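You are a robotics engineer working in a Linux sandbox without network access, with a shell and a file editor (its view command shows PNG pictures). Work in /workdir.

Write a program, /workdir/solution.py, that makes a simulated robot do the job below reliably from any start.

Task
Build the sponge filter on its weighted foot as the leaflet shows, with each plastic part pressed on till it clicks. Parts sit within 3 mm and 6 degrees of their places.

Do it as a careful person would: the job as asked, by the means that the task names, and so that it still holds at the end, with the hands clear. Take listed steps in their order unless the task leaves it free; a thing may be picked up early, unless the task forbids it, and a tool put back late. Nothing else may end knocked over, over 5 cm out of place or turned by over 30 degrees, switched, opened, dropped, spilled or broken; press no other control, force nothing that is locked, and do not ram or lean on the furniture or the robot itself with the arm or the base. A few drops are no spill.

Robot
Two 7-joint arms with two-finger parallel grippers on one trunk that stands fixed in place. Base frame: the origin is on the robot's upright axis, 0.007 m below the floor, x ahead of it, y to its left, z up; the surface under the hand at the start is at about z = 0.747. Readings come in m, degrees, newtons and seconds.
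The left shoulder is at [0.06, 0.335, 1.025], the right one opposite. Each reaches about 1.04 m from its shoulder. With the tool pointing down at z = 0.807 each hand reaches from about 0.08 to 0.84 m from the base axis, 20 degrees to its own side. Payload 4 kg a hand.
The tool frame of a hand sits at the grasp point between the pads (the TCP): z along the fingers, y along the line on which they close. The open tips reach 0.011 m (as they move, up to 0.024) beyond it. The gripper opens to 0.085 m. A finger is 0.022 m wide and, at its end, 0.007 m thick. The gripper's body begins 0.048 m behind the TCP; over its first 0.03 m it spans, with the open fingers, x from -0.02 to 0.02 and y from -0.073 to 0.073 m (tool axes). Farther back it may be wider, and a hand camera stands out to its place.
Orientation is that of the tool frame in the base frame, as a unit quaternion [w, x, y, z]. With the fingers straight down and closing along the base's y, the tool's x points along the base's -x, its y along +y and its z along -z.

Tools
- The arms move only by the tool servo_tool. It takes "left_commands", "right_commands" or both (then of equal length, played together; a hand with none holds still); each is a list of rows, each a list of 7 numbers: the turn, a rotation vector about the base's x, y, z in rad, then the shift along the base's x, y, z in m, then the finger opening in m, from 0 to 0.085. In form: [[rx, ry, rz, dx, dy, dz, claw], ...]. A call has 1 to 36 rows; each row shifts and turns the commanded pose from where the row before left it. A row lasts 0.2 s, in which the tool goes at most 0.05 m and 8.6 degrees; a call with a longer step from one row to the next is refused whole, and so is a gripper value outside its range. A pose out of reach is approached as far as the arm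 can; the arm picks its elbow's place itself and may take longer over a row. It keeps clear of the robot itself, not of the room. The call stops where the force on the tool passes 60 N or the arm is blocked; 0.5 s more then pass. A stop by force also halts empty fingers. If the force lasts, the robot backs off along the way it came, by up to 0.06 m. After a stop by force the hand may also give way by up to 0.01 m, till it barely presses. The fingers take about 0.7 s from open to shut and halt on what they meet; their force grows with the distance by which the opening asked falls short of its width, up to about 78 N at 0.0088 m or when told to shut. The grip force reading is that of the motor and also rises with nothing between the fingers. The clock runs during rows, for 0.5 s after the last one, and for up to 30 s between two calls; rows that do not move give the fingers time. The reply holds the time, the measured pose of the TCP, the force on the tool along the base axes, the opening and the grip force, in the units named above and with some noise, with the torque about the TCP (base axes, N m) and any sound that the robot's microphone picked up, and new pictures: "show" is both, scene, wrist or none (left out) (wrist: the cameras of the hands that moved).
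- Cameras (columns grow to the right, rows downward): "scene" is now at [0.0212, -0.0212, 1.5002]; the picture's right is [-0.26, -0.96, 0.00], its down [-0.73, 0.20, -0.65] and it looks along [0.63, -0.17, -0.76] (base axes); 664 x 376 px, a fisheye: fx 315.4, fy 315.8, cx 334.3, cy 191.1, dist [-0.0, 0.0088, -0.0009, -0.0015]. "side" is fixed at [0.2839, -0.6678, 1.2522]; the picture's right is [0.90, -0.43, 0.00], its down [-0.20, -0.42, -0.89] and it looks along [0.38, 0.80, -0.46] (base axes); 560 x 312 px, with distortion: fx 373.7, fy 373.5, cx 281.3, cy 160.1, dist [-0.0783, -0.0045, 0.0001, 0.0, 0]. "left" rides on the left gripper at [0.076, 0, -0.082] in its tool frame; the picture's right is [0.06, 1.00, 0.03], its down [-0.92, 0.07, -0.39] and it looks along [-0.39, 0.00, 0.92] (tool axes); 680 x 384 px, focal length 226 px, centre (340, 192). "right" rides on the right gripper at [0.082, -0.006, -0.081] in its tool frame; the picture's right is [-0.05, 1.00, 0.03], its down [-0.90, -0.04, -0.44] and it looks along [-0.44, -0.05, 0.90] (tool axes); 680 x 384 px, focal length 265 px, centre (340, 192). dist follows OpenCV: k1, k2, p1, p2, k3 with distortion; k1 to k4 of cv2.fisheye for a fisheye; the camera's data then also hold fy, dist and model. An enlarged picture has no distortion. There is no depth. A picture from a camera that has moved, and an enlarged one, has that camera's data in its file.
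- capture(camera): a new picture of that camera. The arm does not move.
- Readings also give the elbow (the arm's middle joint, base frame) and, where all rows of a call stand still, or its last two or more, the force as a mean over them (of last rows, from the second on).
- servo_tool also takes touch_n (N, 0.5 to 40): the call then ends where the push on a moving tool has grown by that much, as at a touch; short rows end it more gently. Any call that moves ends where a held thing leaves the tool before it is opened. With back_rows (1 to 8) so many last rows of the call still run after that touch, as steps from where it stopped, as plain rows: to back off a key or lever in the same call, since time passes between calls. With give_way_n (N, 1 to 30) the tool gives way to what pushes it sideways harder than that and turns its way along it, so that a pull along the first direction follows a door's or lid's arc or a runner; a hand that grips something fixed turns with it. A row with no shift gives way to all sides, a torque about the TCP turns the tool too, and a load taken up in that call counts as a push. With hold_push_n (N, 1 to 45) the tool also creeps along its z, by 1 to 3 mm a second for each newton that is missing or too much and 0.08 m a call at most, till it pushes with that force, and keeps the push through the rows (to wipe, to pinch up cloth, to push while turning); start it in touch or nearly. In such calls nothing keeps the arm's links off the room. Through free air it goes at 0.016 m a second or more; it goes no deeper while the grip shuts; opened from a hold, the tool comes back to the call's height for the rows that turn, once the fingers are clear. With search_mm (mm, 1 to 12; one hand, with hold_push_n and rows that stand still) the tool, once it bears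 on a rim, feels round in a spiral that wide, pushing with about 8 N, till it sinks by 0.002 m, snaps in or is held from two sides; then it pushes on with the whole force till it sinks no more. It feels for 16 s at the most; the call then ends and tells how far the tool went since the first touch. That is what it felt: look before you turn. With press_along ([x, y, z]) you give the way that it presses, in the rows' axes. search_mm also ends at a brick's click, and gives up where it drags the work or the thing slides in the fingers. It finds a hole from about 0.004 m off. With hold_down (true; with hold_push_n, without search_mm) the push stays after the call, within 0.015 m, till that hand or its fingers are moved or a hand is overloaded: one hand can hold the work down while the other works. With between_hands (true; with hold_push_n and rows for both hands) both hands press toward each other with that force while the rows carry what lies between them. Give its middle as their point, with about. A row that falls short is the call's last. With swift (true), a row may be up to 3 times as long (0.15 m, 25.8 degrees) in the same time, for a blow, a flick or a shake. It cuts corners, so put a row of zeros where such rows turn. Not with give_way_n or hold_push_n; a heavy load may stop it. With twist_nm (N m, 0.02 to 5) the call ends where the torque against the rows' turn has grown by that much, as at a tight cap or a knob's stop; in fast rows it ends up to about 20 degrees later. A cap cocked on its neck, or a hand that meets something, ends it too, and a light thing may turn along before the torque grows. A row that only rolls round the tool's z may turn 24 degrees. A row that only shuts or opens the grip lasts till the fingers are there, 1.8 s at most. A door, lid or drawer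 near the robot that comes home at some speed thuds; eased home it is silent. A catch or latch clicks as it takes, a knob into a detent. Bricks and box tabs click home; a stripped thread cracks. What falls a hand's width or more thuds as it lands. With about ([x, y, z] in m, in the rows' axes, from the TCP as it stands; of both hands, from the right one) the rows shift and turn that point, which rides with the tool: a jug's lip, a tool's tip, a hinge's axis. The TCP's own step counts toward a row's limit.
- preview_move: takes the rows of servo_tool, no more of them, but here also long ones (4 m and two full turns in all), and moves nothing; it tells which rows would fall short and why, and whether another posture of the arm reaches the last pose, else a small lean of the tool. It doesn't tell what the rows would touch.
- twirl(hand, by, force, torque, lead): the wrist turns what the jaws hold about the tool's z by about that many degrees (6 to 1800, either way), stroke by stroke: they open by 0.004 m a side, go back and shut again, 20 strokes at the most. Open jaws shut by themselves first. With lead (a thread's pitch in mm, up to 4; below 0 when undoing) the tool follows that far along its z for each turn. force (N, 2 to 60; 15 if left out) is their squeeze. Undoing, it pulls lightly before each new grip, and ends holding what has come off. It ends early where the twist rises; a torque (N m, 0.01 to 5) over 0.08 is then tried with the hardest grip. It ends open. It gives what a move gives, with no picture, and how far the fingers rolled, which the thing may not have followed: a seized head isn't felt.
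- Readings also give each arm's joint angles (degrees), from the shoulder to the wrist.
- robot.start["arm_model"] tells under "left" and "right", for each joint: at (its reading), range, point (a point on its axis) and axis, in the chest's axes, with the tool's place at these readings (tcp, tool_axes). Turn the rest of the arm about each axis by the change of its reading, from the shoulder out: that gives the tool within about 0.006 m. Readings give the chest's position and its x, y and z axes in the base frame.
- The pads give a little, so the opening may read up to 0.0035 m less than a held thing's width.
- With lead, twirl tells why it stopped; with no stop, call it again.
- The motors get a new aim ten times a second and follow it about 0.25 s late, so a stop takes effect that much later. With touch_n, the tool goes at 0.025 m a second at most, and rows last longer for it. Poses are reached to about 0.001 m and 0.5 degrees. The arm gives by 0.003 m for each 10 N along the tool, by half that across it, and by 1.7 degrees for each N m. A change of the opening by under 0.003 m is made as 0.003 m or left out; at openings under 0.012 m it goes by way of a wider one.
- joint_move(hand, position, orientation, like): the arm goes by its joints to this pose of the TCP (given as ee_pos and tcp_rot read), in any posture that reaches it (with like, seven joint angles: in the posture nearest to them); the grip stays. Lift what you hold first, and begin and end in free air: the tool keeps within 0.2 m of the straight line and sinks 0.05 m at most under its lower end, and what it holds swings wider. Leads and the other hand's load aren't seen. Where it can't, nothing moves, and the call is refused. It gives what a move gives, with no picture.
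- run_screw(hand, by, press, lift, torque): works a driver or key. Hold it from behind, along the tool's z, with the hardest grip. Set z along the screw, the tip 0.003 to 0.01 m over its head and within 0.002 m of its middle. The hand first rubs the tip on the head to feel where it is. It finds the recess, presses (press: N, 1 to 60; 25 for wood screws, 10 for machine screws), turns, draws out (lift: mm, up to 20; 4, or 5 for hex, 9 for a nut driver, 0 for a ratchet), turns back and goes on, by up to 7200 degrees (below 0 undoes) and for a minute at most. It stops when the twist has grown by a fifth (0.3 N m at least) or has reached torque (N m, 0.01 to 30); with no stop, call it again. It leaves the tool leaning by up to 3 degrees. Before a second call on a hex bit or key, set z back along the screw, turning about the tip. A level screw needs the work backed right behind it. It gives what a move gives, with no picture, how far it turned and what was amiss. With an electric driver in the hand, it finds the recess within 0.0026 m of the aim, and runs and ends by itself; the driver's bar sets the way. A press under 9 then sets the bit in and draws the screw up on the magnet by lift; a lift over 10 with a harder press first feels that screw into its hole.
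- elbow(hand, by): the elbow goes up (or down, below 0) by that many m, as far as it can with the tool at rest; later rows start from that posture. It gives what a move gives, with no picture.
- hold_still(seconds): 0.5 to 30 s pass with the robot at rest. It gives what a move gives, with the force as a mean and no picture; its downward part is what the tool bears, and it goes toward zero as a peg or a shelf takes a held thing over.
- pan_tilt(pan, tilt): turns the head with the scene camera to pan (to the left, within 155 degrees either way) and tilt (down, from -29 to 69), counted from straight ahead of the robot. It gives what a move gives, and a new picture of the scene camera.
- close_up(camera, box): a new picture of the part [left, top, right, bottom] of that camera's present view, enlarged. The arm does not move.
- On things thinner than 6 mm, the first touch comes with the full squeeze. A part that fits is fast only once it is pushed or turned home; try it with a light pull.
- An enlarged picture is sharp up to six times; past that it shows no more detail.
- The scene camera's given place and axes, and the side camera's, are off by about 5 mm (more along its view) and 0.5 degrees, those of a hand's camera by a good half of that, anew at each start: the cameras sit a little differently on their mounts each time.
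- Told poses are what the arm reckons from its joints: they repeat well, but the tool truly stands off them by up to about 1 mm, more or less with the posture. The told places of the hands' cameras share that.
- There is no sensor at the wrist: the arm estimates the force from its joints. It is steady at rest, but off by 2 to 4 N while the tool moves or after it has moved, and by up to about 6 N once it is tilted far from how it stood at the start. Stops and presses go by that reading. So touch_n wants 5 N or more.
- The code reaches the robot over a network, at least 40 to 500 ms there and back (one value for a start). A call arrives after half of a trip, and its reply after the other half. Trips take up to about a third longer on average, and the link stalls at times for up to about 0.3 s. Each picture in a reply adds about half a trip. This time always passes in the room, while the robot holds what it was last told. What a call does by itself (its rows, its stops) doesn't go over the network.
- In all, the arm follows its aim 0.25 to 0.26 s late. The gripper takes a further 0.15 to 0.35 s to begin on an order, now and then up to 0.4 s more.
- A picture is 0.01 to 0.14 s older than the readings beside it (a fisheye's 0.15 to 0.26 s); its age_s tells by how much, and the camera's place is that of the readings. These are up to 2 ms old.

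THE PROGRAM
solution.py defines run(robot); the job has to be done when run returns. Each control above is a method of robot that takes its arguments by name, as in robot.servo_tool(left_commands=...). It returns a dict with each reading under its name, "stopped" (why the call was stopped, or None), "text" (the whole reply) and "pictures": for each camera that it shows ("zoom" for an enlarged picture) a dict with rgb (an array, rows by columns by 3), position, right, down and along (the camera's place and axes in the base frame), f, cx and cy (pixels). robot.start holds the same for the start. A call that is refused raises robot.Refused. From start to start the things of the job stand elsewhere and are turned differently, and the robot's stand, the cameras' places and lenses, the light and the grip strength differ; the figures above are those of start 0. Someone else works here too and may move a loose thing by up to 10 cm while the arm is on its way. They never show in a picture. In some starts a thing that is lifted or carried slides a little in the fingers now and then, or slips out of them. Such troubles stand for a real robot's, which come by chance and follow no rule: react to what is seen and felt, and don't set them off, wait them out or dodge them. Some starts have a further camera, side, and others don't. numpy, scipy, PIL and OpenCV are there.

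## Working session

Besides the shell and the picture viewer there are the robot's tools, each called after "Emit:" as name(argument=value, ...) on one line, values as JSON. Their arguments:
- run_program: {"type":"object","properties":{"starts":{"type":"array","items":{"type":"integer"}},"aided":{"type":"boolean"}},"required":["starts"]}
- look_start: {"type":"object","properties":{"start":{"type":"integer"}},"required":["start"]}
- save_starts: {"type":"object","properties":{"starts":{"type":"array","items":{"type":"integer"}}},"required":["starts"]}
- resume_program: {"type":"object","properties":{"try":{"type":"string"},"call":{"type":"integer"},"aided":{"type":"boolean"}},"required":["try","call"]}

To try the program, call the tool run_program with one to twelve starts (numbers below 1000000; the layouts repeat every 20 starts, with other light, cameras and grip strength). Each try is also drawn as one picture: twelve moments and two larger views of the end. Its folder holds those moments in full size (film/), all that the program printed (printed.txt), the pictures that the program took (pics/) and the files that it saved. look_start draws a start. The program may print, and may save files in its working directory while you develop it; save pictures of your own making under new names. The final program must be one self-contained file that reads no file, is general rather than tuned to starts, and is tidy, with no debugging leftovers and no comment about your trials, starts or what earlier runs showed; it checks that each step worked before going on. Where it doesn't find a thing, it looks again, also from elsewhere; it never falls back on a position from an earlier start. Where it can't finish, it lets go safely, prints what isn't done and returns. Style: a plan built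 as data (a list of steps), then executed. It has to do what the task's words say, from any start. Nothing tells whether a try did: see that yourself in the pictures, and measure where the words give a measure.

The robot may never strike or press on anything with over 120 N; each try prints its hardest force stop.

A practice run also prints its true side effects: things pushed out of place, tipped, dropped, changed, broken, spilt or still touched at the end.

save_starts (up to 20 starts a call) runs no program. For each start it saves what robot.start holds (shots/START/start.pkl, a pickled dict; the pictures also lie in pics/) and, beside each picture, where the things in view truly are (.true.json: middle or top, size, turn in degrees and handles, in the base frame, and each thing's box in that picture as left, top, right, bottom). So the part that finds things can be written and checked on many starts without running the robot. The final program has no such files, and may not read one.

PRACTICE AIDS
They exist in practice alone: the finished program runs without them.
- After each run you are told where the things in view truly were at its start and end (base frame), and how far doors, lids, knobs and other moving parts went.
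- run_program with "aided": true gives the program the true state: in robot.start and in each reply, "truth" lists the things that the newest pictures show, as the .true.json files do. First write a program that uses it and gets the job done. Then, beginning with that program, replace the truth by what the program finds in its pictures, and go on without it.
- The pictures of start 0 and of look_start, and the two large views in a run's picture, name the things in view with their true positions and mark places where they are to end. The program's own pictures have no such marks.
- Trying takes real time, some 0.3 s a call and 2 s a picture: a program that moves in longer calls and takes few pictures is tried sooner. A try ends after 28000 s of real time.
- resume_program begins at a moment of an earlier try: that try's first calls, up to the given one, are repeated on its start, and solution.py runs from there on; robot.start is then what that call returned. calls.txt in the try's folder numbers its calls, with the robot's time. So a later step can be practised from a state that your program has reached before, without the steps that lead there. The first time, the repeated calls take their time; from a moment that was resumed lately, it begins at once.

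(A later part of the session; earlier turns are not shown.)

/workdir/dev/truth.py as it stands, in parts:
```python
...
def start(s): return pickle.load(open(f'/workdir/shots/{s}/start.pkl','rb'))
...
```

```bash
cd /workdir && tail -n +151 dev/truth.txt | sed -e 's/\[0.0[0-9]*, 0.0[0-9]*, 0.[0-9]*\] //' | cut -c1-170
```

```text
   sponge filter leaflet    [0.882, -0.099, 0.875] [0.42, 0.193, 0.265] -90.0 0 [0.743, 1.008]
== 11 ['scene', 'right', 'left', 'side'] [0.4469, 0.1089, 1.0478] [0.495, -0.2252, 1.0337] [-5.5, 41.6] [('scene', (376, 664), 287.5, 'fisheye'), ('right', (384, 680), 22
   weighted filter foot     [0.7, 0.037, 0.755] 158.0 0 [0.741, 0.769]
   ceramic ring             [0.567, 0.151, 0.76] -55.0 0 [0.75, 0.77]
   coarse sponge            [0.533, 0.249, 0.768] -67.0 0 [0.75, 0.786]
   fine sponge              [0.66, 0.31, 0.763] 113.0 18 [0.741, 0.785]
   air stone                [0.628, -0.198, 0.765] 0.0 0 [0.75, 0.78]
   slotted core             [0.749, -0.269, 0.8] -77.0 0 [0.75, 0.85]
   sponge cap               [0.794, -0.108, 0.762] 31.0 0 [0.741, 0.783]
   lift tube                [0.764, -0.201, 0.76] -63.0 90 [0.75, 0.77]
   outlet spout             [0.705, -0.313, 0.753] 5.0 90 [0.735, 0.77]
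   air inlet                [0.619, -0.135, 0.758] -114.0 90 [0.75, 0.766]
   tube board               [0.697, -0.204, 0.749] [0.16, 0.21, 0.017] -99.0 0 [0.741, 0.758]
   sponge board             [0.64, 0.211, 0.745] [0.16, 0.21, 0.009] -69.0 0 [0.741, 0.75]
== 12 ['scene', 'right', 'left', 'side'] [0.533, 0.1077, 0.9993] [0.5216, -0.4146, 1.0319] [-15.7, 27.1] [('scene', (376, 664), 304.8, 'fisheye'), ('right', (384, 680), 2
   weighted filter foot     [0.703, -0.028, 0.76] 144.0 0 [0.746, 0.774]
   ceramic ring             [0.592, 0.147, 0.765] -155.0 0 [0.755, 0.775]
   coarse sponge            [0.7, 0.07, 0.773] -71.0 0 [0.755, 0.791]
   fine sponge              [0.589, 0.048, 0.769] -102.0 0 [0.755, 0.783]
   air stone                [0.699, -0.312, 0.77] -76.0 0 [0.755, 0.785]
   slotted core             [0.701, -0.376, 0.805] -60.0 0 [0.755, 0.855]
   sponge cap               [0.566, -0.307, 0.776] 76.0 0 [0.755, 0.797]
   lift tube                [0.623, -0.366, 0.766] -149.0 90 [0.755, 0.776]
   outlet spout             [0.493, -0.259, 0.758] -50.0 90 [0.741, 0.776]
   air inlet                [0.772, -0.273, 0.754] 87.0 90 [0.745, 0.764]
   sponge board             [0.665, 0.117, 0.751] [0.16, 0.21, 0.009] -76.0 0 [0.746, 0.755]
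   tube board               [0.651, -0.319, 0.755] [0.16, 0.21, 0.017] -93.0 0 [0.746, 0.763]
   teal t-shirt             [0.743, -0.595, 0.781] None None None None
   orange towel             [0.767, 0.385, 0.767] None None None None
== 13 ['scene', 'right', 'left', 'side'] [0.376, -0.0053, 0.9814] [0.4861, -0.3962, 1.0603] [-25.8, 68.8] [('scene', (376, 664), 279.1, 'fisheye'), ('right', (384, 680), 
   weighted filter foot     [0.65, -0.11, 0.748] 170.0 0 [0.734, 0.762]
   ceramic ring             [0.562, 0.117, 0.753] 141.0 0 [0.743, 0.763]
   coarse sponge            [0.674, 0.032, 0.761] 83.0 0 [0.743, 0.779]
   fine sponge              [0.774, 0.162, 0.752] -4.0 9 [0.733, 0.772]
   air stone                [0.703, -0.359, 0.758] -59.0 0 [0.743, 0.773]
   slotted core             [0.674, -0.365, 0.793] 122.0 0 [0.743, 0.843]
   sponge cap               [0.577, -0.329, 0.764] -103.0 0 [0.743, 0.785]
   lift tube                [0.548, -0.374, 0.753] 48.0 90 [0.743, 0.763]
   outlet spout             [0.542, -0.477, 0.746] -75.0 90 [0.728, 0.763]
   air inlet                [0.714, -0.415, 0.742] -18.0 90 [0.732, 0.751]
   tube board               [0.607, -0.334, 0.742] [0.16, 0.21, 0.017] -99.0 0 [0.734, 0.751]
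   sponge board             [0.653, 0.076, 0.738] [0.16, 0.21, 0.009] -102.0 0 [0.734, 0.743]
   teal t-shirt             [0.676, -0.611, 0.769] None None None None
== 14 ['scene', 'right', 'left', 'side'] [0.4555, 0.0607, 0.9783] [0.468, -0.2763, 1.0524] [1.1, 40.1] [('scene', (376, 664), 269.7, 'fisheye'), ('right', (384, 680), 240
   weighted filter foot     [0.587, -0.052, 0.751] 48.0 0 [0.737, 0.765]
   ceramic ring             [0.699, 0.182, 0.756] 14.0 0 [0.746, 0.766]
   coarse sponge            [0.758, 0.074, 0.76] -180.0 12 [0.736, 0.784]
   fine sponge              [0.578, 0.188, 0.76] 150.0 0 [0.746, 0.774]
   air stone                [0.677, -0.219, 0.761] -10.0 0 [0.746, 0.776]
   slotted core             [0.693, -0.312, 0.796] 140.0 0 [0.746, 0.846]
   sponge cap               [0.542, -0.173, 0.758] 171.0 0 [0.737, 0.779]
   lift tube                [0.556, -0.294, 0.756] -17.0 90 [0.746, 0.766]
   outlet spout             [0.615, -0.347, 0.758] 136.0 90 [0.74, 0.775]
   air inlet                [0.659, -0.202, 0.754] 150.0 90 [0.746, 0.762]
   sponge board             [0.642, 0.136, 0.741] [0.16, 0.21, 0.009] -98.0 0 [0.737, 0.746]
   tube board               [0.615, -0.291, 0.745] [0.16, 0.21, 0.017] -75.0 0 [0.737, 0.754]
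   teal t-shirt             [0.679, -0.547, 0.772] None None None None
== 15 ['scene', 'right', 'left', 'side'] [0.4471, 0.1092, 1.0368] [0.5072, -0.365, 1.0402] [8.0, 59.4] [('scene', (376, 664), 277.9, 'fisheye'), ('right', (384, 680), 259
   weighted filter foot     [0.697, -0.024, 0.746] -4.0 0 [0.732, 0.76]
   ceramic ring             [0.616, 0.198, 0.751] -153.0 0 [0.741, 0.761]
   coarse sponge            [0.768, 0.216, 0.759] 166.0 0 [0.741, 0.777]
   fine sponge              [0.686, 0.282, 0.755] -114.0 0 [0.741, 0.769]
   air stone                [0.708, -0.335, 0.756] 39.0 0 [0.741, 0.771]
   slotted core             [0.728, -0.275, 0.791] -132.0 0 [0.741, 0.841]
   sponge cap               [0.582, -0.179, 0.762] -114.0 0 [0.741, 0.783]
   lift tube                [0.649, -0.171, 0.751] 92.0 90 [0.741, 0.761]
   outlet spout             [0.558, -0.309, 0.753] 109.0 90 [0.736, 0.77]
   air inlet                [0.614, -0.213, 0.749] 32.0 90 [0.741, 0.757]
   tube board               [0.664, -0.251, 0.741] [0.16, 0.21, 0.017] -99.0 0 [0.732, 0.749]
   teal t-shirt             [0.731, -0.535, 0.767] None None None None
   sponge board             [0.717, 0.201, 0.737] [0.16, 0.21, 0.009] -103.0 0 [0.732, 0.741]
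== 16 ['scene', 'right', 'left', 'side'] [0.5218, 0.3462, 1.0237] [0.4449, -0.1155, 1.0561] [34.2, 56.7] [('scene', (376, 664), 303.5, 'fisheye'), ('right', (384, 680), 2
   weighted filter foot     [0.624, 0.177, 0.744] -45.0 0 [0.73, 0.758]
   ceramic ring             [0.591, 0.319, 0.749] 142.0 0 [0.739, 0.759]
   coarse sponge            [0.735, 0.275, 0.753] 96.0 9 [0.73, 0.776]
   fine sponge              [0.673, 0.45, 0.753] 143.0 0 [0.739, 0.767]
   air stone                [0.743, 0.035, 0.754] 152.0 0 [0.739, 0.769]
   slotted core             [0.805, -0.035, 0.789] -154.0 0 [0.739, 0.839]
   sponge cap               [0.657, -0.003, 0.76] -167.0 0 [0.739, 0.781]
   lift tube                [0.676, -0.088, 0.749] 65.0 90 [0.739, 0.76]
   outlet spout             [0.616, -0.158, 0.742] 93.0 90 [0.725, 0.759]
   air inlet                [0.67, -0.168, 0.747] 30.0 90 [0.739, 0.755]
   sponge board             [0.633, 0.369, 0.735] [0.16, 0.21, 0.009] -80.0 0 [0.73, 0.739]
   orange towel             [0.669, 0.625, 0.751] None None None None
   tube board               [0.716, -0.052, 0.739] [0.16, 0.21, 0.017] -61.0 0 [0.73, 0.747]
== 17 ['scene', 'right', 'left', 'side'] [0.5171, 0.1684, 1.0396] [0.4652, -0.2815, 1.0752] [-7.7, 55.8] [('scene', (376, 664), 279.3, 'fisheye'), ('right', (384, 680), 2
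   weighted filter foot     [0.617, 0.01, 0.752] 172.0 0 [0.738, 0.766]
   ceramic ring             [0.527, 0.202, 0.757] 150.0 0 [0.747, 0.767]
   coarse sponge            [0.709, 0.29, 0.765] -134.0 0 [0.747, 0.783]
   fine sponge              [0.554, 0.323, 0.761] 19.0 0 [0.747, 0.775]
   air stone                [0.581, -0.158, 0.762] 41.0 0 [0.747, 0.777]
   slotted core             [0.638, -0.215, 0.797] -136.0 0 [0.747, 0.847]
   sponge cap               [0.654, -0.091, 0.768] -103.0 0 [0.747, 0.789]
   lift tube                [0.755, -0.237, 0.748] -176.0 90 [0.734, 0.762]
   outlet spout             [0.545, -0.272, 0.75] 67.0 90 [0.733, 0.767]
   air inlet                [0.521, -0.189, 0.755] 116.0 90 [0.745, 0.764]
   sponge board             [0.613, 0.27, 0.742] [0.16, 0.21, 0.009] -96.0 0 [0.738, 0.747]
   tube board               [0.595, -0.169, 0.746] [0.16, 0.21, 0.017] -89.0 0 [0.738, 0.755]
   teal t-shirt             [0.68, -0.459, 0.773] None None None None
   sponge filter leaflet    [0.862, -0.031, 0.871] [0.42, 0.193, 0.265] -90.0 0 [0.738, 1.003]
== 18 ['scene', 'right', 'left', 'side'] [0.5359, 0.0876, 1.019] [0.4173, -0.3489, 1.083] [-1.5, 56.5] [('scene', (376, 664), 306.6, 'fisheye'), ('right', (384, 680), 245
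   weighted filter foot     [0.741, -0.113, 0.759] -100.0 0 [0.745, 0.773]
   ceramic ring             [0.688, 0.025, 0.764] 6.0 0 [0.754, 0.774]
   coarse sponge            [0.712, 0.134, 0.772] 104.0 0 [0.754, 0.79]
   fine sponge              [0.82, 0.146, 0.768] -148.0 0 [0.754, 0.782]
   air stone                [0.724, -0.259, 0.769] 28.0 0 [0.754, 0.784]
   slotted core             [0.765, -0.402, 0.804] -3.0 0 [0.754, 0.854]
   sponge cap               [0.7, -0.365, 0.775] -179.0 0 [0.754, 0.796]
   lift tube                [0.758, -0.282, 0.764] -98.0 90 [0.754, 0.774]
   outlet spout             [0.684, -0.424, 0.759] -5.0 115 [0.733, 0.785]
   air inlet                [0.63, -0.354, 0.762] 43.0 90 [0.754, 0.77]
   sponge board             [0.751, 0.105, 0.75] [0.16, 0.21, 0.009] -81.0 0 [0.745, 0.754]
   tube board               [0.718, -0.333, 0.754] [0.16, 0.21, 0.017] -100.0 0 [0.745, 0.762]
== 19 ['scene', 'right', 'left', 'side'] [0.4322, 0.1559, 1.0887] [0.4631, -0.2851, 1.0829] [-1.8, 53.0] [('scene', (376, 664), 292.6, 'fisheye'), ('right', (384, 680), 2
   weighted filter foot     [0.65, 0.032, 0.756] -156.0 0 [0.742, 0.77]
   ceramic ring             [0.561, 0.336, 0.761] -13.0 0 [0.751, 0.771]
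   coarse sponge            [0.643, 0.213, 0.769] 17.0 0 [0.751, 0.787]
   fine sponge              [0.547, 0.236, 0.765] -115.0 0 [0.751, 0.779]
   air stone                [0.535, -0.193, 0.757] -69.0 0 [0.742, 0.772]
   slotted core             [0.718, -0.141, 0.801] 116.0 0 [0.751, 0.851]
   sponge cap               [0.597, -0.062, 0.772] 165.0 0 [0.751, 0.793]
   lift tube                [0.722, -0.104, 0.762] 80.0 90 [0.751, 0.772]
   outlet spout             [0.612, -0.238, 0.754] -170.0 90 [0.737, 0.772]
   air inlet                [0.658, -0.174, 0.759] -32.0 90 [0.751, 0.767]
   tube board               [0.639, -0.125, 0.751] [0.16, 0.21, 0.017] -71.0 0 [0.742, 0.759]
   teal t-shirt             [0.713, -0.423, 0.777] None None None None
   sponge board             [0.649, 0.265, 0.747] [0.16, 0.21, 0.009] -101.0 0 [0.742, 0.751]
```

```bash
cd /workdir && cat > solution.py <<'E'
import numpy as np
from PIL import Image
def run(robot):
    r = robot.pan_tilt(pan=5, tilt=40)
    r = robot.servo_tool(left_commands=[[0,0,0,-0.02,0.04,0,0.085]]*8, right_commands=[[0,0,0,-0.02,-0.04,0,0.085]]*8, show='scene')
    print(r['text'])
    r = robot.close_up(camera='scene', box=[260,90,420,230])
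    print(r['text'], {k:(v if k!='rgb' else v.shape) for k,v in r['pictures']['zoom'].items()})
    r = robot.close_up(camera='scene', box=[270,100,340,170])
    print(r['text'], {k:(v if k!='rgb' else v.shape) for k,v in r['pictures']['zoom'].items()})
    r = robot.close_up(camera='scene', box=[330,100,400,170])
    r = robot.close_up(camera='scene', box=[270,150,340,220])
    r = robot.close_up(camera='scene', box=[330,150,400,220])
    r = robot.close_up(camera='side', box=[300,50,470,210])
    r = robot.close_up(camera='side', box=[270,170,410,290])
    print(r['text'], {k:(v if k!='rgb' else v.shape) for k,v in r['pictures']['zoom'].items()})
E
```

```text
(no output)
```

Emit:
run_program(starts=[0])

```text
start 0: the program ran to its end; ended at 7 s after 9 calls; force stops 0; side effects: none; picture: runs/002_start0/film.png
truly, at the start (base frame, m): weighted filter foot middle [0.699, 0.025, 0.761], turned 95.0 degrees; ceramic ring middle [0.561, 0.247, 0.766], turned -110.0 degrees; coarse sponge middle [0.662, 0.219, 0.774], turned -134.0 degrees; fine sponge middle [0.729, 0.312, 0.77], turned -41.0 degrees; air stone middle [0.606, -0.201, 0.771], turned 71.0 degrees; slotted core middle [0.719, -0.184, 0.806], turned -46.0 degrees; sponge cap middle [0.671, -0.136, 0.777], turned -17.0 degrees; lift tube middle [0.764, -0.148, 0.766], turned -17.0 degrees; outlet spout middle [0.627, -0.271, 0.761], turned -5.0 degrees; air inlet middle [0.645, -0.073, 0.755], turned -80.0 degrees; sponge board middle [0.662, 0.268, 0.752], turned -83.0 degrees; tube board middle [0.669, -0.159, 0.756], turned -80.0 degrees; teal t-shirt middle [0.767, -0.436, 0.782], its own corners (two of the hem, then the upper outer ends) [[0.795, -0.495, 0.749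], [0.745, -0.446, 0.748], [0.774, -0.33, 0.749], [0.806, -0.41, 0.748]], the middle of its top edge [0.788, -0.419, 0.824], 17% lying open; sponge filter leaflet middle [0.916, 0.068, 0.88], turned -86.0 degrees
truly, at the end (base frame, m): weighted filter foot middle [0.699, 0.025, 0.761], turned 95.0 degrees; ceramic ring middle [0.561, 0.247, 0.766], turned -110.0 degrees; coarse sponge middle [0.662, 0.219, 0.774], turned -134.0 degrees; fine sponge middle [0.729, 0.312, 0.77], turned -41.0 degrees; air stone middle [0.606, -0.201, 0.771], turned 71.0 degrees; slotted core middle [0.719, -0.184, 0.806], turned -46.0 degrees; sponge cap middle [0.671, -0.136, 0.777], turned -17.0 degrees; lift tube middle [0.764, -0.148, 0.766], turned -17.0 degrees; outlet spout middle [0.627, -0.271, 0.761], turned -5.0 degrees; air inlet middle [0.645, -0.073, 0.755], turned -80.0 degrees; sponge board middle [0.662, 0.268, 0.752], turned -83.0 degrees
time: 4.9
left_ee_pos: [0.3647, 0.4608, 1.0226]
left_tcp_rot: [0.0, 0.0, 1.0, 0.0]
left_contact_force: [0.0, 1.2, -0.4]
left_wrist_torque: [-0.16, 0.1, 0.07]
left_finger_gap: 0.0853
left_gripper_force: 0.2
left_joint angles: [-85.2, 23.3, -83.5, 104.1, 24.1, 74.5, 175.4]
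left_elbow: [0.062, 0.4911, 1.4141]
right_ee_pos: [0.3409, -0.5333, 1.0327]
right_tcp_rot: [0.001, 0.001, 1.0, 0.0]
right_contact_force: [0.2, -0.1, 0.7]
right_wrist_torque: [0.01, 0.06, -0.05]
right_finger_gap: 0.0853
right_gripper_force: 0.1
right_joint angles: [-92.8, 41.5, -100.3, 100.4, 40.6, 88.8, 168.1]
right_elbow: [0.0339, -0.6029, 1.344]
left joints allow a turn about the tool's z of: [50.0, -360.0]
right joints allow a turn about the tool's z of: [360.0, -30.0]
chest position: [0.0001, -0.0001, 1.025]
chest axes: [[1.0, 0.0, 0.0], [0.0, 1.0, 0.0], [0.0, 0.0, 1.0]]
head pan, tilt: [5.0, 40.0]
3.92 times; it has an f, cx and cy of its own {'position': array([0.0314, 0.0077, 1.5138]), 'right': array([ 0.0878, -0.9961,  0.    ]), 'down': array([-0.6406, -0.0565, -0.7658]), 'along': array([ 0.7628,  0.0673, -0.6431]), 'f': 1235.5, 'cx': 307.3, 'cy': 463.7, 'age_s': 0.238, 'rgb': (664, 664, 3)}
7.85 times; it has an f, cx and cy of its own {'position': array([0.0314, 0.0077, 1.5138]), 'right': array([ 0.0878, -0.9961,  0.    ]), 'down': array([-0.6406, -0.0565, -0.7658]), 'along': array([ 0.7628,  0.0673, -0.6431]), 'f': 2477.0, 'cx': 572.0, 'cy': 787.8, 'age_s': 0.219, 'rgb': (664, 664, 3)}
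2.54 times; it has an f, cx and cy of its own {'position': array([ 0.2839, -0.6678,  1.2522]), 'right': array([ 0.903 , -0.4297,  0.    ]), 'down': array([-0.1995, -0.4192, -0.8857]), 'along': array([ 0.3806,  0.7998, -0.4642]), 'f': 949.9, 'cx': 127.6, 'cy': -25.4, 'age_s': 0.027, 'rgb': (312, 560, 3)}
```

```bash
cd /workdir && ls -R runs/002_start0; cat runs/002_start0/calls.txt
```

```text
runs/002_start0:
calls.txt
film
film.png
pics
printed.txt
solution.py

runs/002_start0/film:
00_0s.png
01_0s.png
02_1s.png
03_1s.png
04_1s.png
05_1s.png
06_5s.png
07_5s.png
08_5s.png
09_5s.png
10_7s.png
11_7s.png

runs/002_start0/pics:
000_left.json
000_left.png
000_right.json
000_right.png
000_scene.json
000_scene.png
000_side.json
000_side.png
001_scene.json
001_scene.png
002_scene.json
002_scene.png
003_zoom.json
003_zoom.png
004_zoom.json
004_zoom.png
005_zoom.json
005_zoom.png
006_zoom.json
006_zoom.png
007_zoom.json
007_zoom.png
008_zoom.json
008_zoom.png
009_zoom.json
009_zoom.png
1 1.4 s pan_tilt
2 4.9 s servo_tool
3 5.2 s close_up
4 5.5 s close_up
5 5.8 s close_up
6 6.1 s close_up
7 6.3 s close_up
8 6.6 s close_up
9 6.9 s close_up
```

View /workdir/runs/002_start0/film.png

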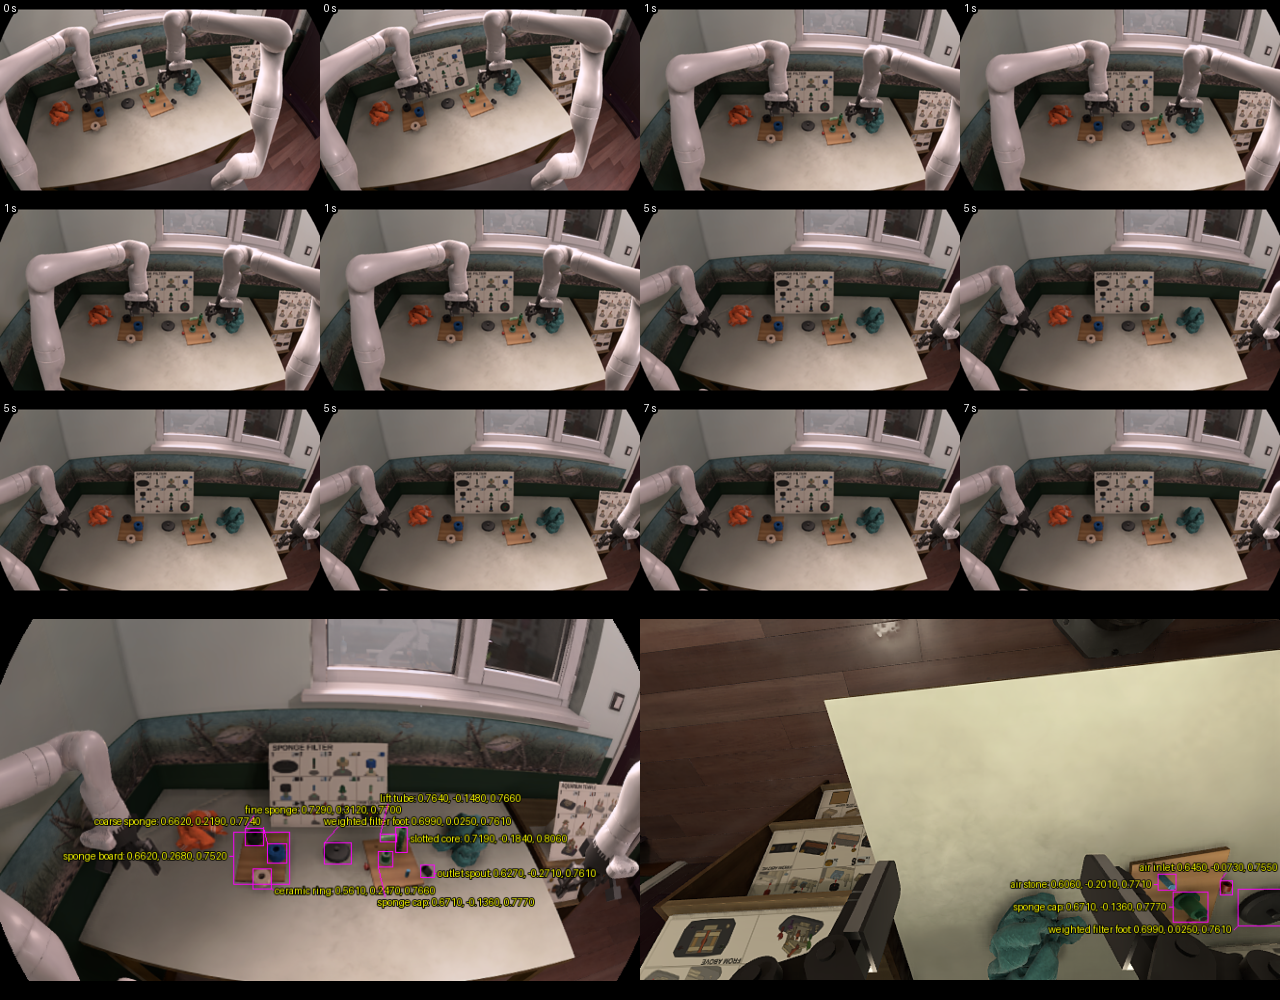

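View /workdir/runs/002_start0/pics/003_zoom.png

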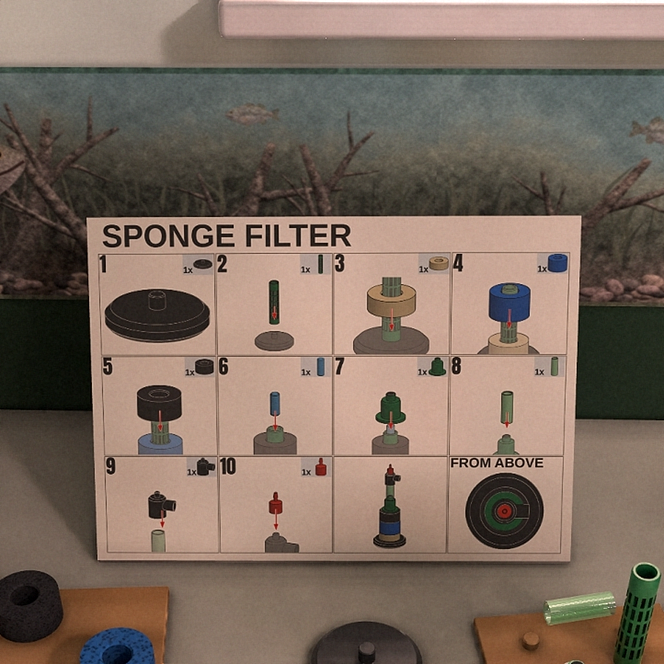

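```bash
cd /workdir && cat > dev/mont.py <<'E'
import sys,cv2,numpy as np
def mont(files,out,cols=2,scale=1.0,gamma=1.0):
    ims=[cv2.imread(f) if isinstance(f,str) else f for f in files]
    if scale!=1: ims=[cv2.resize(i,None,fx=scale,fy=scale,interpolation=cv2.INTER_AREA if scale<1 else cv2.INTER_CUBIC) for i in ims]
    h=max(i.shape[0] for i in ims); w=max(i.shape[1] for i in ims)
    rows=(len(ims)+cols-1)//cols
    M=np.zeros((rows*h,cols*w,3),np.uint8)
    for k,i in enumerate(ims):
        M[k//cols*h:k//cols*h+i.shape[0],k%cols*w:k%cols*w+i.shape[1]]=i
    if gamma!=1: M=(255*(M/255.)**gamma).astype(np.uint8)
    cv2.imwrite(out,M)
if __name__=='__main__':
    mont(sys.argv[5:],sys.argv[1],int(sys.argv[2]),float(sys.argv[3]),float(sys.argv[4]))
E
mkdir -p v; python3 dev/mont.py v/a.png 2 0.9 0.7 runs/002_start0/pics/00[4567]_zoom.png
```

```text
(no output)
```

View /workdir/v/a.png

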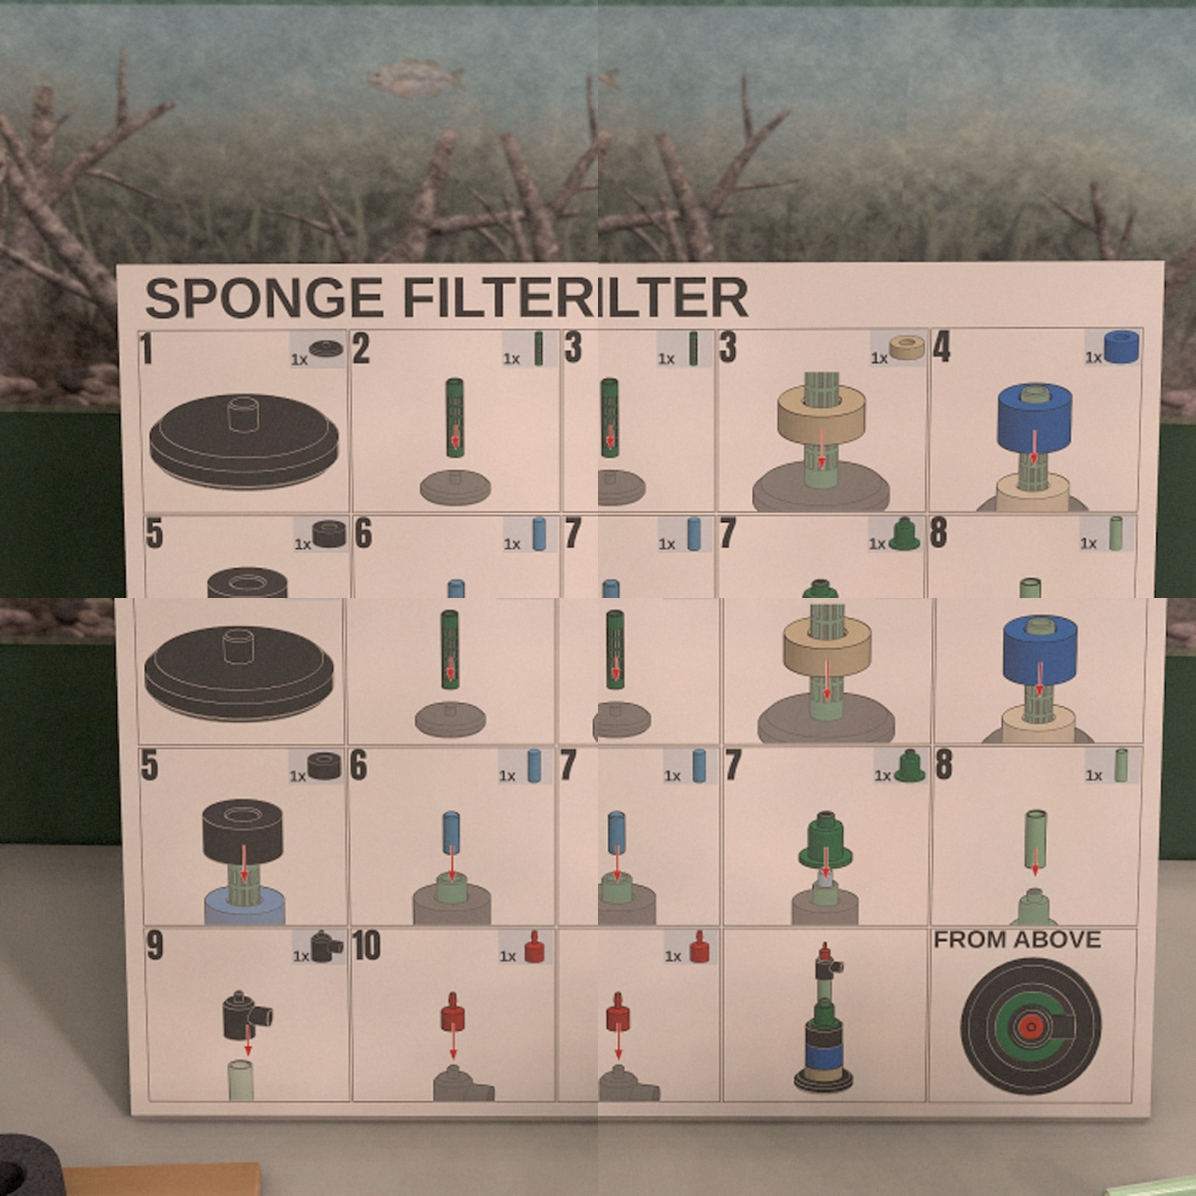

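```bash
cd /workdir && python3 dev/mont.py v/a.png 4 0.6 1 $(for i in $(seq 0 19); do echo shots/$i/pics/000_scene.png; done)
```

```text
(no output)
```

View /workdir/v/a.png

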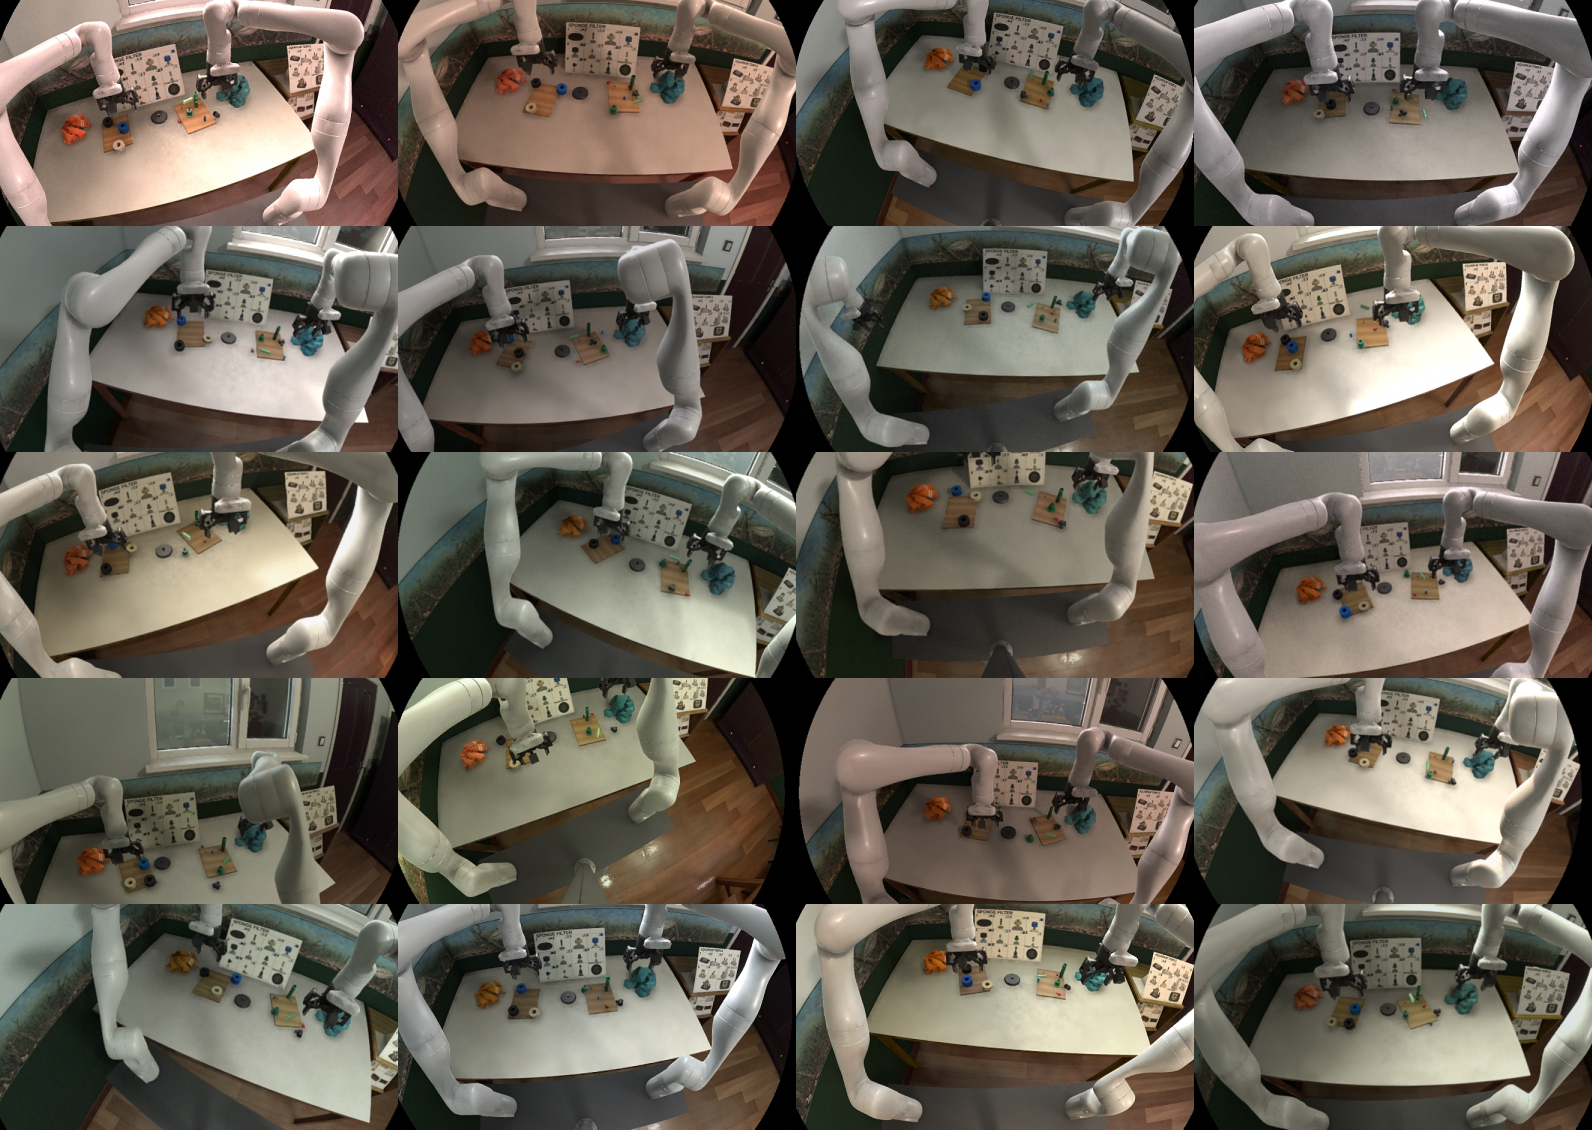

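```bash
cd /workdir && cat > dev/base.py <<'E'
import numpy as np, cv2, pickle, time
from scipy.spatial.transform import Rotation as Rot
A=np.array
def unit(v): v=A(v,float); return v/np.linalg.norm(v)
def q2R(q): return Rot.from_quat([q[1],q[2],q[3],q[0]]).as_matrix()
def R2q(R): q=Rot.from_matrix(R).as_quat(); return [float(q[3]),float(q[0]),float(q[1]),float(q[2])]
def rot(axis,deg): return Rot.from_rotvec(unit(axis)*np.radians(deg)).as_matrix()
DOWN=np.diag([-1.,1,-1]); Z=A([0,0,1.])
LOG=open('log.txt','w')
def log(*a): print(*a,file=LOG,flush=True)
class Bot:
    def __init__(s,robot):
        s.r=robot; s.last=robot.start; s.grip={h:(0.085 if robot.start[h+'_finger_gap']>0.08 else robot.start[h+'_finger_gap']) for h in('left','right')}; s.n=0; s.T={}
        s.mount={}
        s.note(robot.start)
    def note(s,r):
        if 'left_ee_pos' in r: s.last=r
        for t in r.get('truth',[]) or []:
            s.T[t['name']]=t
        for h in('left','right'):
            p=r.get('pictures',{}).get(h)
            if p is not None and h not in s.mount:
                P,R=s.pose(h); s.mount[h]=(R.T@(p['position']-P),R.T@np.c_[p['right'],p['down'],p['along']],p['f'])
        return r
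    def pose(s,h): return A(s.last[h+'_ee_pos']),q2R(s.last[h+'_tcp_rot'])
    def servo(s,h,rows,**k):
        r=s.note(s.r.servo_tool(**{h+'_commands':[[float(x) for x in w] for w in rows]},**k))
        return r
    def move(s,h,p,R=None,grip=None,step=0.04,**k):
        P0,R0=s.pose(h)
        if R is None: R=R0
        if grip is not None: s.grip[h]=grip
        d=A(p)-P0; w=Rot.from_matrix(R@R0.T).as_rotvec()
        n=int(max(1,np.ceil(np.linalg.norm(d)/step),np.ceil(np.degrees(np.linalg.norm(w))/8)))
        rows=[[*(w/n),*(d/n),s.grip[h]]]*n
        for i in range(0,n,36):
            r=s.servo(h,rows[i:i+36],**k)
            if r['stopped']: break
        return r
    def cam(s,h):
        if h not in s.mount: s.note(s.r.capture(camera=h))
        P,R=s.pose(h); m=s.mount[h]; return P+R@m[0],R@m[1],m[2]
    def zoom(s,h,pt,half,tag=''):
        c,C,f=s.cam(h); q=C.T@(A(pt)-c); u,v=340+f*q[0]/q[2],192+f*q[1]/q[2]; k=max(f*half/q[2],32)
        box=[int(max(0,u-k*1.77)),int(max(0,v-k)),int(min(680,u+k*1.77)),int(min(384,v+k))]
        r=s.note(s.r.close_up(camera=h,box=box)); p=dict(r['pictures']['zoom']); p['hand']=h; p['tcp']=s.pose(h); p['truth']=dict(s.T); p['tag']=tag
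        s.n+=1; pickle.dump(p,open(f'z{s.n:03d}.pkl','wb'))
        return p
    def aim(s,h,pt,dist,R):
        c,C,f=s.mount[h]
        return s.move(h,A(pt)-R@C[:,2]*dist-R@c,R)
E
cat dev/base.py > solution.py; cat >> solution.py <<'E'
def run(robot):
    b=Bot(robot); log(type(robot.start['truth']), robot.start['truth'][:2])
    for h,names in (('right',['weighted filter foot','air stone','slotted core','sponge cap','lift tube','outlet spout','air inlet']),('left',['ceramic ring','coarse sponge','fine sponge'])):
        o='left' if h=='right' else 'right'
        b.move(o,[0.4,0.35 if o=='left' else -0.35,1.05],DOWN)
        for n in names:
            c=A(b.T[n]['centre'])
            for R,d in ((rot([0,1,0],20)@DOWN,0.2),(rot([0,1,0],-40)@DOWN,0.30)):
                r=b.aim(h,c,d,R); log(n,r['stopped'],r[h+'_ee_pos'],r[h+'_joint angles'])
                t=time.time(); p=b.zoom(h,c,max(b.T[n]['size'])*0.65,n); log(time.time()-t,p['f'],p['cx'],p['cy'],p['rgb'].shape)
    log(r['text']); log({k:v for k,v in r.items() if k not in('text','truth')})
    r=robot.close_up(camera='left',box=[300.5,100.25,400,200]); log({k:v for k,v in r.items() if k not in('pictures','truth')})
    r=robot.capture(camera='left'); log({k:v for k,v in r.items() if k not in('pictures','truth')})
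E
```

```text
(no output)
```

Emit:
run_program(starts=[0], aided=true)

```text
start 0: the program ran to its end; ended at 82 s after 44 calls; force stops 0; side effects: none; picture: runs/003_start0/film.png
truly, at the start (base frame, m): weighted filter foot middle [0.699, 0.025, 0.761], turned 95.0 degrees; ceramic ring middle [0.561, 0.247, 0.766], turned -110.0 degrees; coarse sponge middle [0.662, 0.219, 0.774], turned -134.0 degrees; fine sponge middle [0.729, 0.312, 0.77], turned -41.0 degrees; air stone middle [0.606, -0.201, 0.771], turned 71.0 degrees; slotted core middle [0.719, -0.184, 0.806], turned -46.0 degrees; sponge cap middle [0.671, -0.136, 0.777], turned -17.0 degrees; lift tube middle [0.764, -0.148, 0.766], turned -17.0 degrees; outlet spout middle [0.627, -0.271, 0.761], turned -5.0 degrees; air inlet middle [0.645, -0.073, 0.755], turned -80.0 degrees; sponge board middle [0.662, 0.268, 0.752], turned -83.0 degrees; tube board middle [0.669, -0.159, 0.756], turned -80.0 degrees; teal t-shirt middle [0.767, -0.436, 0.782], its own corners (two of the hem, then the upper outer ends) [[0.795, -0.495, 0.749], [0.745, -0.446, 0.748], [0.774, -0.33, 0.749], [0.806, -0.41, 0.748]], the middle of its top edge [0.788, -0.419, 0.824], 17% lying open; sponge filter leaflet middle [0.916, 0.068, 0.88], turned -86.0 degrees
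truly, at the end (base frame, m): weighted filter foot middle [0.699, 0.025, 0.761], turned 95.0 degrees; ceramic ring middle [0.561, 0.247, 0.766], turned -110.0 degrees; coarse sponge middle [0.662, 0.219, 0.774], turned -134.0 degrees; fine sponge middle [0.729, 0.312, 0.77], turned -41.0 degrees; air stone middle [0.606, -0.201, 0.771], turned 71.0 degrees; slotted core middle [0.719, -0.184, 0.806], turned -46.0 degrees; sponge cap middle [0.671, -0.136, 0.777], turned -17.0 degrees; lift tube middle [0.767, -0.148, 0.766], turned 16.0 degrees; outlet spout middle [0.627, -0.271, 0.761], turned -5.0 degrees; air inlet middle [0.645, -0.073, 0.755], turned -80.0 degrees; sponge board middle [0.662, 0.268, 0.752], turned -83.0 degrees; orange towel middle [0.734, 0.545, 0.768], its own corners [[0.641, 0.55, 0.748], [0.686, 0.461, 0.748], [0.755, 0.425, 0.75], [0.823, 0.623, 0.748]], 23% lying open; sponge filter leaflet middle [0.916, 0.068, 0.88], turned -86.0 degrees; tube board middle [0.669, -0.159, 0.756], turned -80.0 degrees
```

```bash
cd /workdir; ls runs/003_start0 | head -40 | tr '\n' ' '; cut -c1-1500 runs/003_start0/log.txt; python3 dev/mont.py v/a.png 3 0.8 0.7 $(ls runs/003_start0/pics/*zoom.png | head -14)
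```

```text
calls.txt film film.png log.txt pics printed.txt solution.py z001.pkl z002.pkl z003.pkl z004.pkl z005.pkl z006.pkl z007.pkl z008.pkl z009.pkl z010.pkl z011.pkl z012.pkl z013.pkl z014.pkl z015.pkl z016.pkl z017.pkl z018.pkl z019.pkl z020.pkl <class 'list'> [{'name': 'weighted filter foot', 'centre': [0.699, 0.025, 0.761], 'size': [0.09, 0.09, 0.028], 'yaw': 95.0, 'tilt': 0, 'foot_top_z': [0.747, 0.775]}, {'name': 'ceramic ring', 'centre': [0.561, 0.247, 0.766], 'size': [0.057, 0.057, 0.02], 'yaw': -110.0, 'tilt': 0, 'foot_top_z': [0.756, 0.776]}]
weighted filter foot None [0.6435, -0.053, 0.9208] [21.5, 73.4, -45.4, 5.5, 38.4, 113.9, 152.5]
0.8912777900695801 891.4 18.3 26.9 (384, 680, 3)
weighted filter foot None [0.5405, 0.0451, 0.8745] [44.0, 40.3, -13.8, 100.0, 76.2, 41.0, 66.2]
0.6144423484802246 983.4 341.9 197.6 (384, 680, 3)
air stone None [0.6348, -0.1853, 0.8656] [2.1, 71.4, -50.0, 30.7, 37.9, 105.8, 153.8]
0.8435847759246826 1587.9 343.0 198.0 (384, 680, 3)
air stone None [0.4467, -0.1806, 0.8841] [7.7, 25.2, -38.9, 140.9, 110.2, 42.3, 37.1]
0.5849442481994629 1587.9 343.0 192.0 (384, 680, 3)
slotted core None [0.6998, -0.1709, 0.8973] [11.7, 75.5, -48.5, 4.4, 45.0, 111.4, 164.0]
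0.8540759086608887 594.3 328.8 98.8 (384, 680, 3)
slotted core None [0.5595, -0.1636, 0.9197] [1.9, 27.5, -35.9, 120.9, 94.7, 34.1, 67.3]
0.5558369159698486 886.5 341.7 195.3 (384, 680, 3)
sponge cap None [0.6819, -0.126, 0.8774] [15.8, 77.9, -50.0, 2.6, 45.4, 112.3, 160.9]
0.8109076023101807 1302.9 305.5 167.4 (384, 680, 3)
sponge cap None [0.5113, -0.1153, 0.8906] [12.2, 31.6, -38.0, 124.9, 99.1, 43.9, 52.1]
0.5816831588745117 1587.9 343.0 198.0 (384, 680, 3)
lift tube None [0.7227, -0.1284, 0.8675] [15.0, 78.0, -56.4, 4.0, 53.6, 104.5, 161.2]
0.9815702438354492 1153.6 353.1 -21.6 (384, 680, 3)
lift tube None [0.6049, -0.128, 0.8795] [-2.5, 44.2, -49.9, 112.5, 102.0, 49.8, 66.8]
0.5628092288970947 1578.6 334.0 198.0 (384, 680, 3)
outlet spout None [0.6547, -0.2551, 0.8554] [-3.4, 75.3, -59.6, 26.0, 49.4, 109.5, 160.2]
0.8354880809783936 1405.9 350.6 186.7 (384, 680, 3)
outlet spout None [0.4679, -0.2498, 0.8741] [-23.5, 38.0, -63.0, 144.2, 118.4, 54.9, 46.3]
0.5579025745391846 1587.9 343.0 198.0 (384, 680, 3)
air inlet None [0.656, -0.0729, 0.852] [20.2, 80.4, -59.7, 2.9, 53.3, 112.1, 156.1]
0.8984098434448242 1578.6 214.7 126.4 (384, 680, 3)
air inlet None [0.4865, -0.0536, 0.8687] [22.6, 37.8, -39.3, 121.1, 96.2, 52.3, 47.2]
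0.5372672080993652 1587.9 337.0 198.0 (384, 680, 3)
ceramic ring None [0.5945, 0.2442, 0.8622] [-5.9, 61.2, -37.4, 52.4, 25.3, 93.3, 156.7]
0.6186730861663818 1029.0 337.7 192.0 (384, 680, 3)
ceramic ring None [0.4223, 0.245, 0.8876] [-2.5, 15.4, -32.1, 145.2, 114.1, 25.3, 43.9]
0.8406970500946045 1352.8 349.0 144.0 (384, 680, 3)
coarse sponge None [0.6803, 0.2192, 0.8726] [7.3, 77.7, -42.1, 5.2, 37.6, 115.1, 168.0]
0.5389354228973389 1030.7 353.7 141.7 (384, 680, 3)
coarse sponge None [0.506, 0.2171, 0.8976] [-4.5, 24.6, -37.0, 134.8, 113.6, 33.4, 48.1]
0.5338191986083984 1352.8 343.0 192.0 (384, 680, 3)
fine sponge None [0.7227, 0.2945, 0.8717] [2.2, 78.1, -47.2, 2.7, 46.1, 110.4, 175.8]
0.854090690612793 1064.7 269.2 71.6 (384, 680, 3)
fine sponge None [0.5725, 0.3108, 0.8943] [-34.7, 35.2, -53.0, 127.5, 116.9, 32.5, 68.4]
0.5339906215667725 1352.8 349.0 198.0 (384, 680, 3)
time: 81.0
left_ee_pos: [0.5725, 0.3108, 0.8943]
left_tcp_rot: [0.342, -0.002, 0.94, 0.0]
left_contact_force: [1.3, -1.9, -0.7]
left_wrist_torque: [0.29, 0.13, 0.18]
left_finger_gap: 0.0853
left_gripper_force: 0.0
left_joint angles: [-34.7, 35.2, -53.0, 127.5, 116.9, 32.5, 68.4]
left_elbow: [0.251, 0.472, 1.3721]
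right_ee_pos: [0.3996, -0.3492, 1.049]
right_tcp_rot: [0.0, 0.0, 1.0, 0.001]
right_contact_force: [1.7, 2.3, -0.5]
right_wrist_torque: [-0.31, 0.26, -0.09]
right_finger_gap: 0.0853
right_gripper_force: 0.0
right_joint angles: [-61.3, 40.4, -102.3, 99.1, 39.2, 90.9, 136.1]
right_elbow: [0.1771, -0.5709, 1.3491]
left joints allow a turn about the tool's z of: [170.0, -270.0]
chest position: [0.0001, -0.0001, 1.025]
chest axes: [[1.0, 0.0, 0.0], [0.0, 1.0, 0.0], [0.0, 0.0, 1.0]]
head pan, tilt: [-15.3, 49.2]
{'stopped': None, 'time': 81.0, 'left_ee_pos': [0.5725, 0.3108, 0.8943], 'left_tcp_rot': [0.342, -0.002, 0.94, 0.0], 'left_contact_force': [1.3, -1.9, -0.7], 'left_wrist_torque': [0.29, 0.13, 0.18], 'left_finger_gap': 0.0853, 'left_gripper_force': 0.0, 'left_joint angles': [-34.7, 35.2, -53.0, 127.5, 116.9, 32.5, 68.4], 'left_elbow': [0.251, 0.472, 1.3721], 'right_ee_pos': [0.3996, -0.3492, 1.049], 'right_tcp_rot': [0.0, 0.0, 1.0, 0.001], 'right_contact_force': [1.7, 2.3, -0.5], 'right_wrist_torque': [-0.31, 0.26, -0.09], 'right_finger_gap': 0.0853, 'right_gripper_force': 0.0, 'right_joint angles': [-61.3, 40.4, -102.3, 99.1, 39.2, 90.9, 136.1], 'right_elbow': [0.1771, -0.5709, 1.3491], "left joints allow a turn about the tool's z of": [170.0, -270.0], 'chest position': [0.0001, -0.0001, 1.025], 'chest axes': [[1.0, 0.0, 0.0], [0.0, 1.0, 0.0], [0.0, 0.0, 1.0]], 'head pan, tilt': [-15.3, 49.2], 'pictures': {}}
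{'stopped': None, 'text': '3.85 times; it has an f, cx and cy of its own', '3.85 times; it has an f, cx and cy of its own': ''}
{'stopped': None, 'text': 'taken', 'taken': ''}
```

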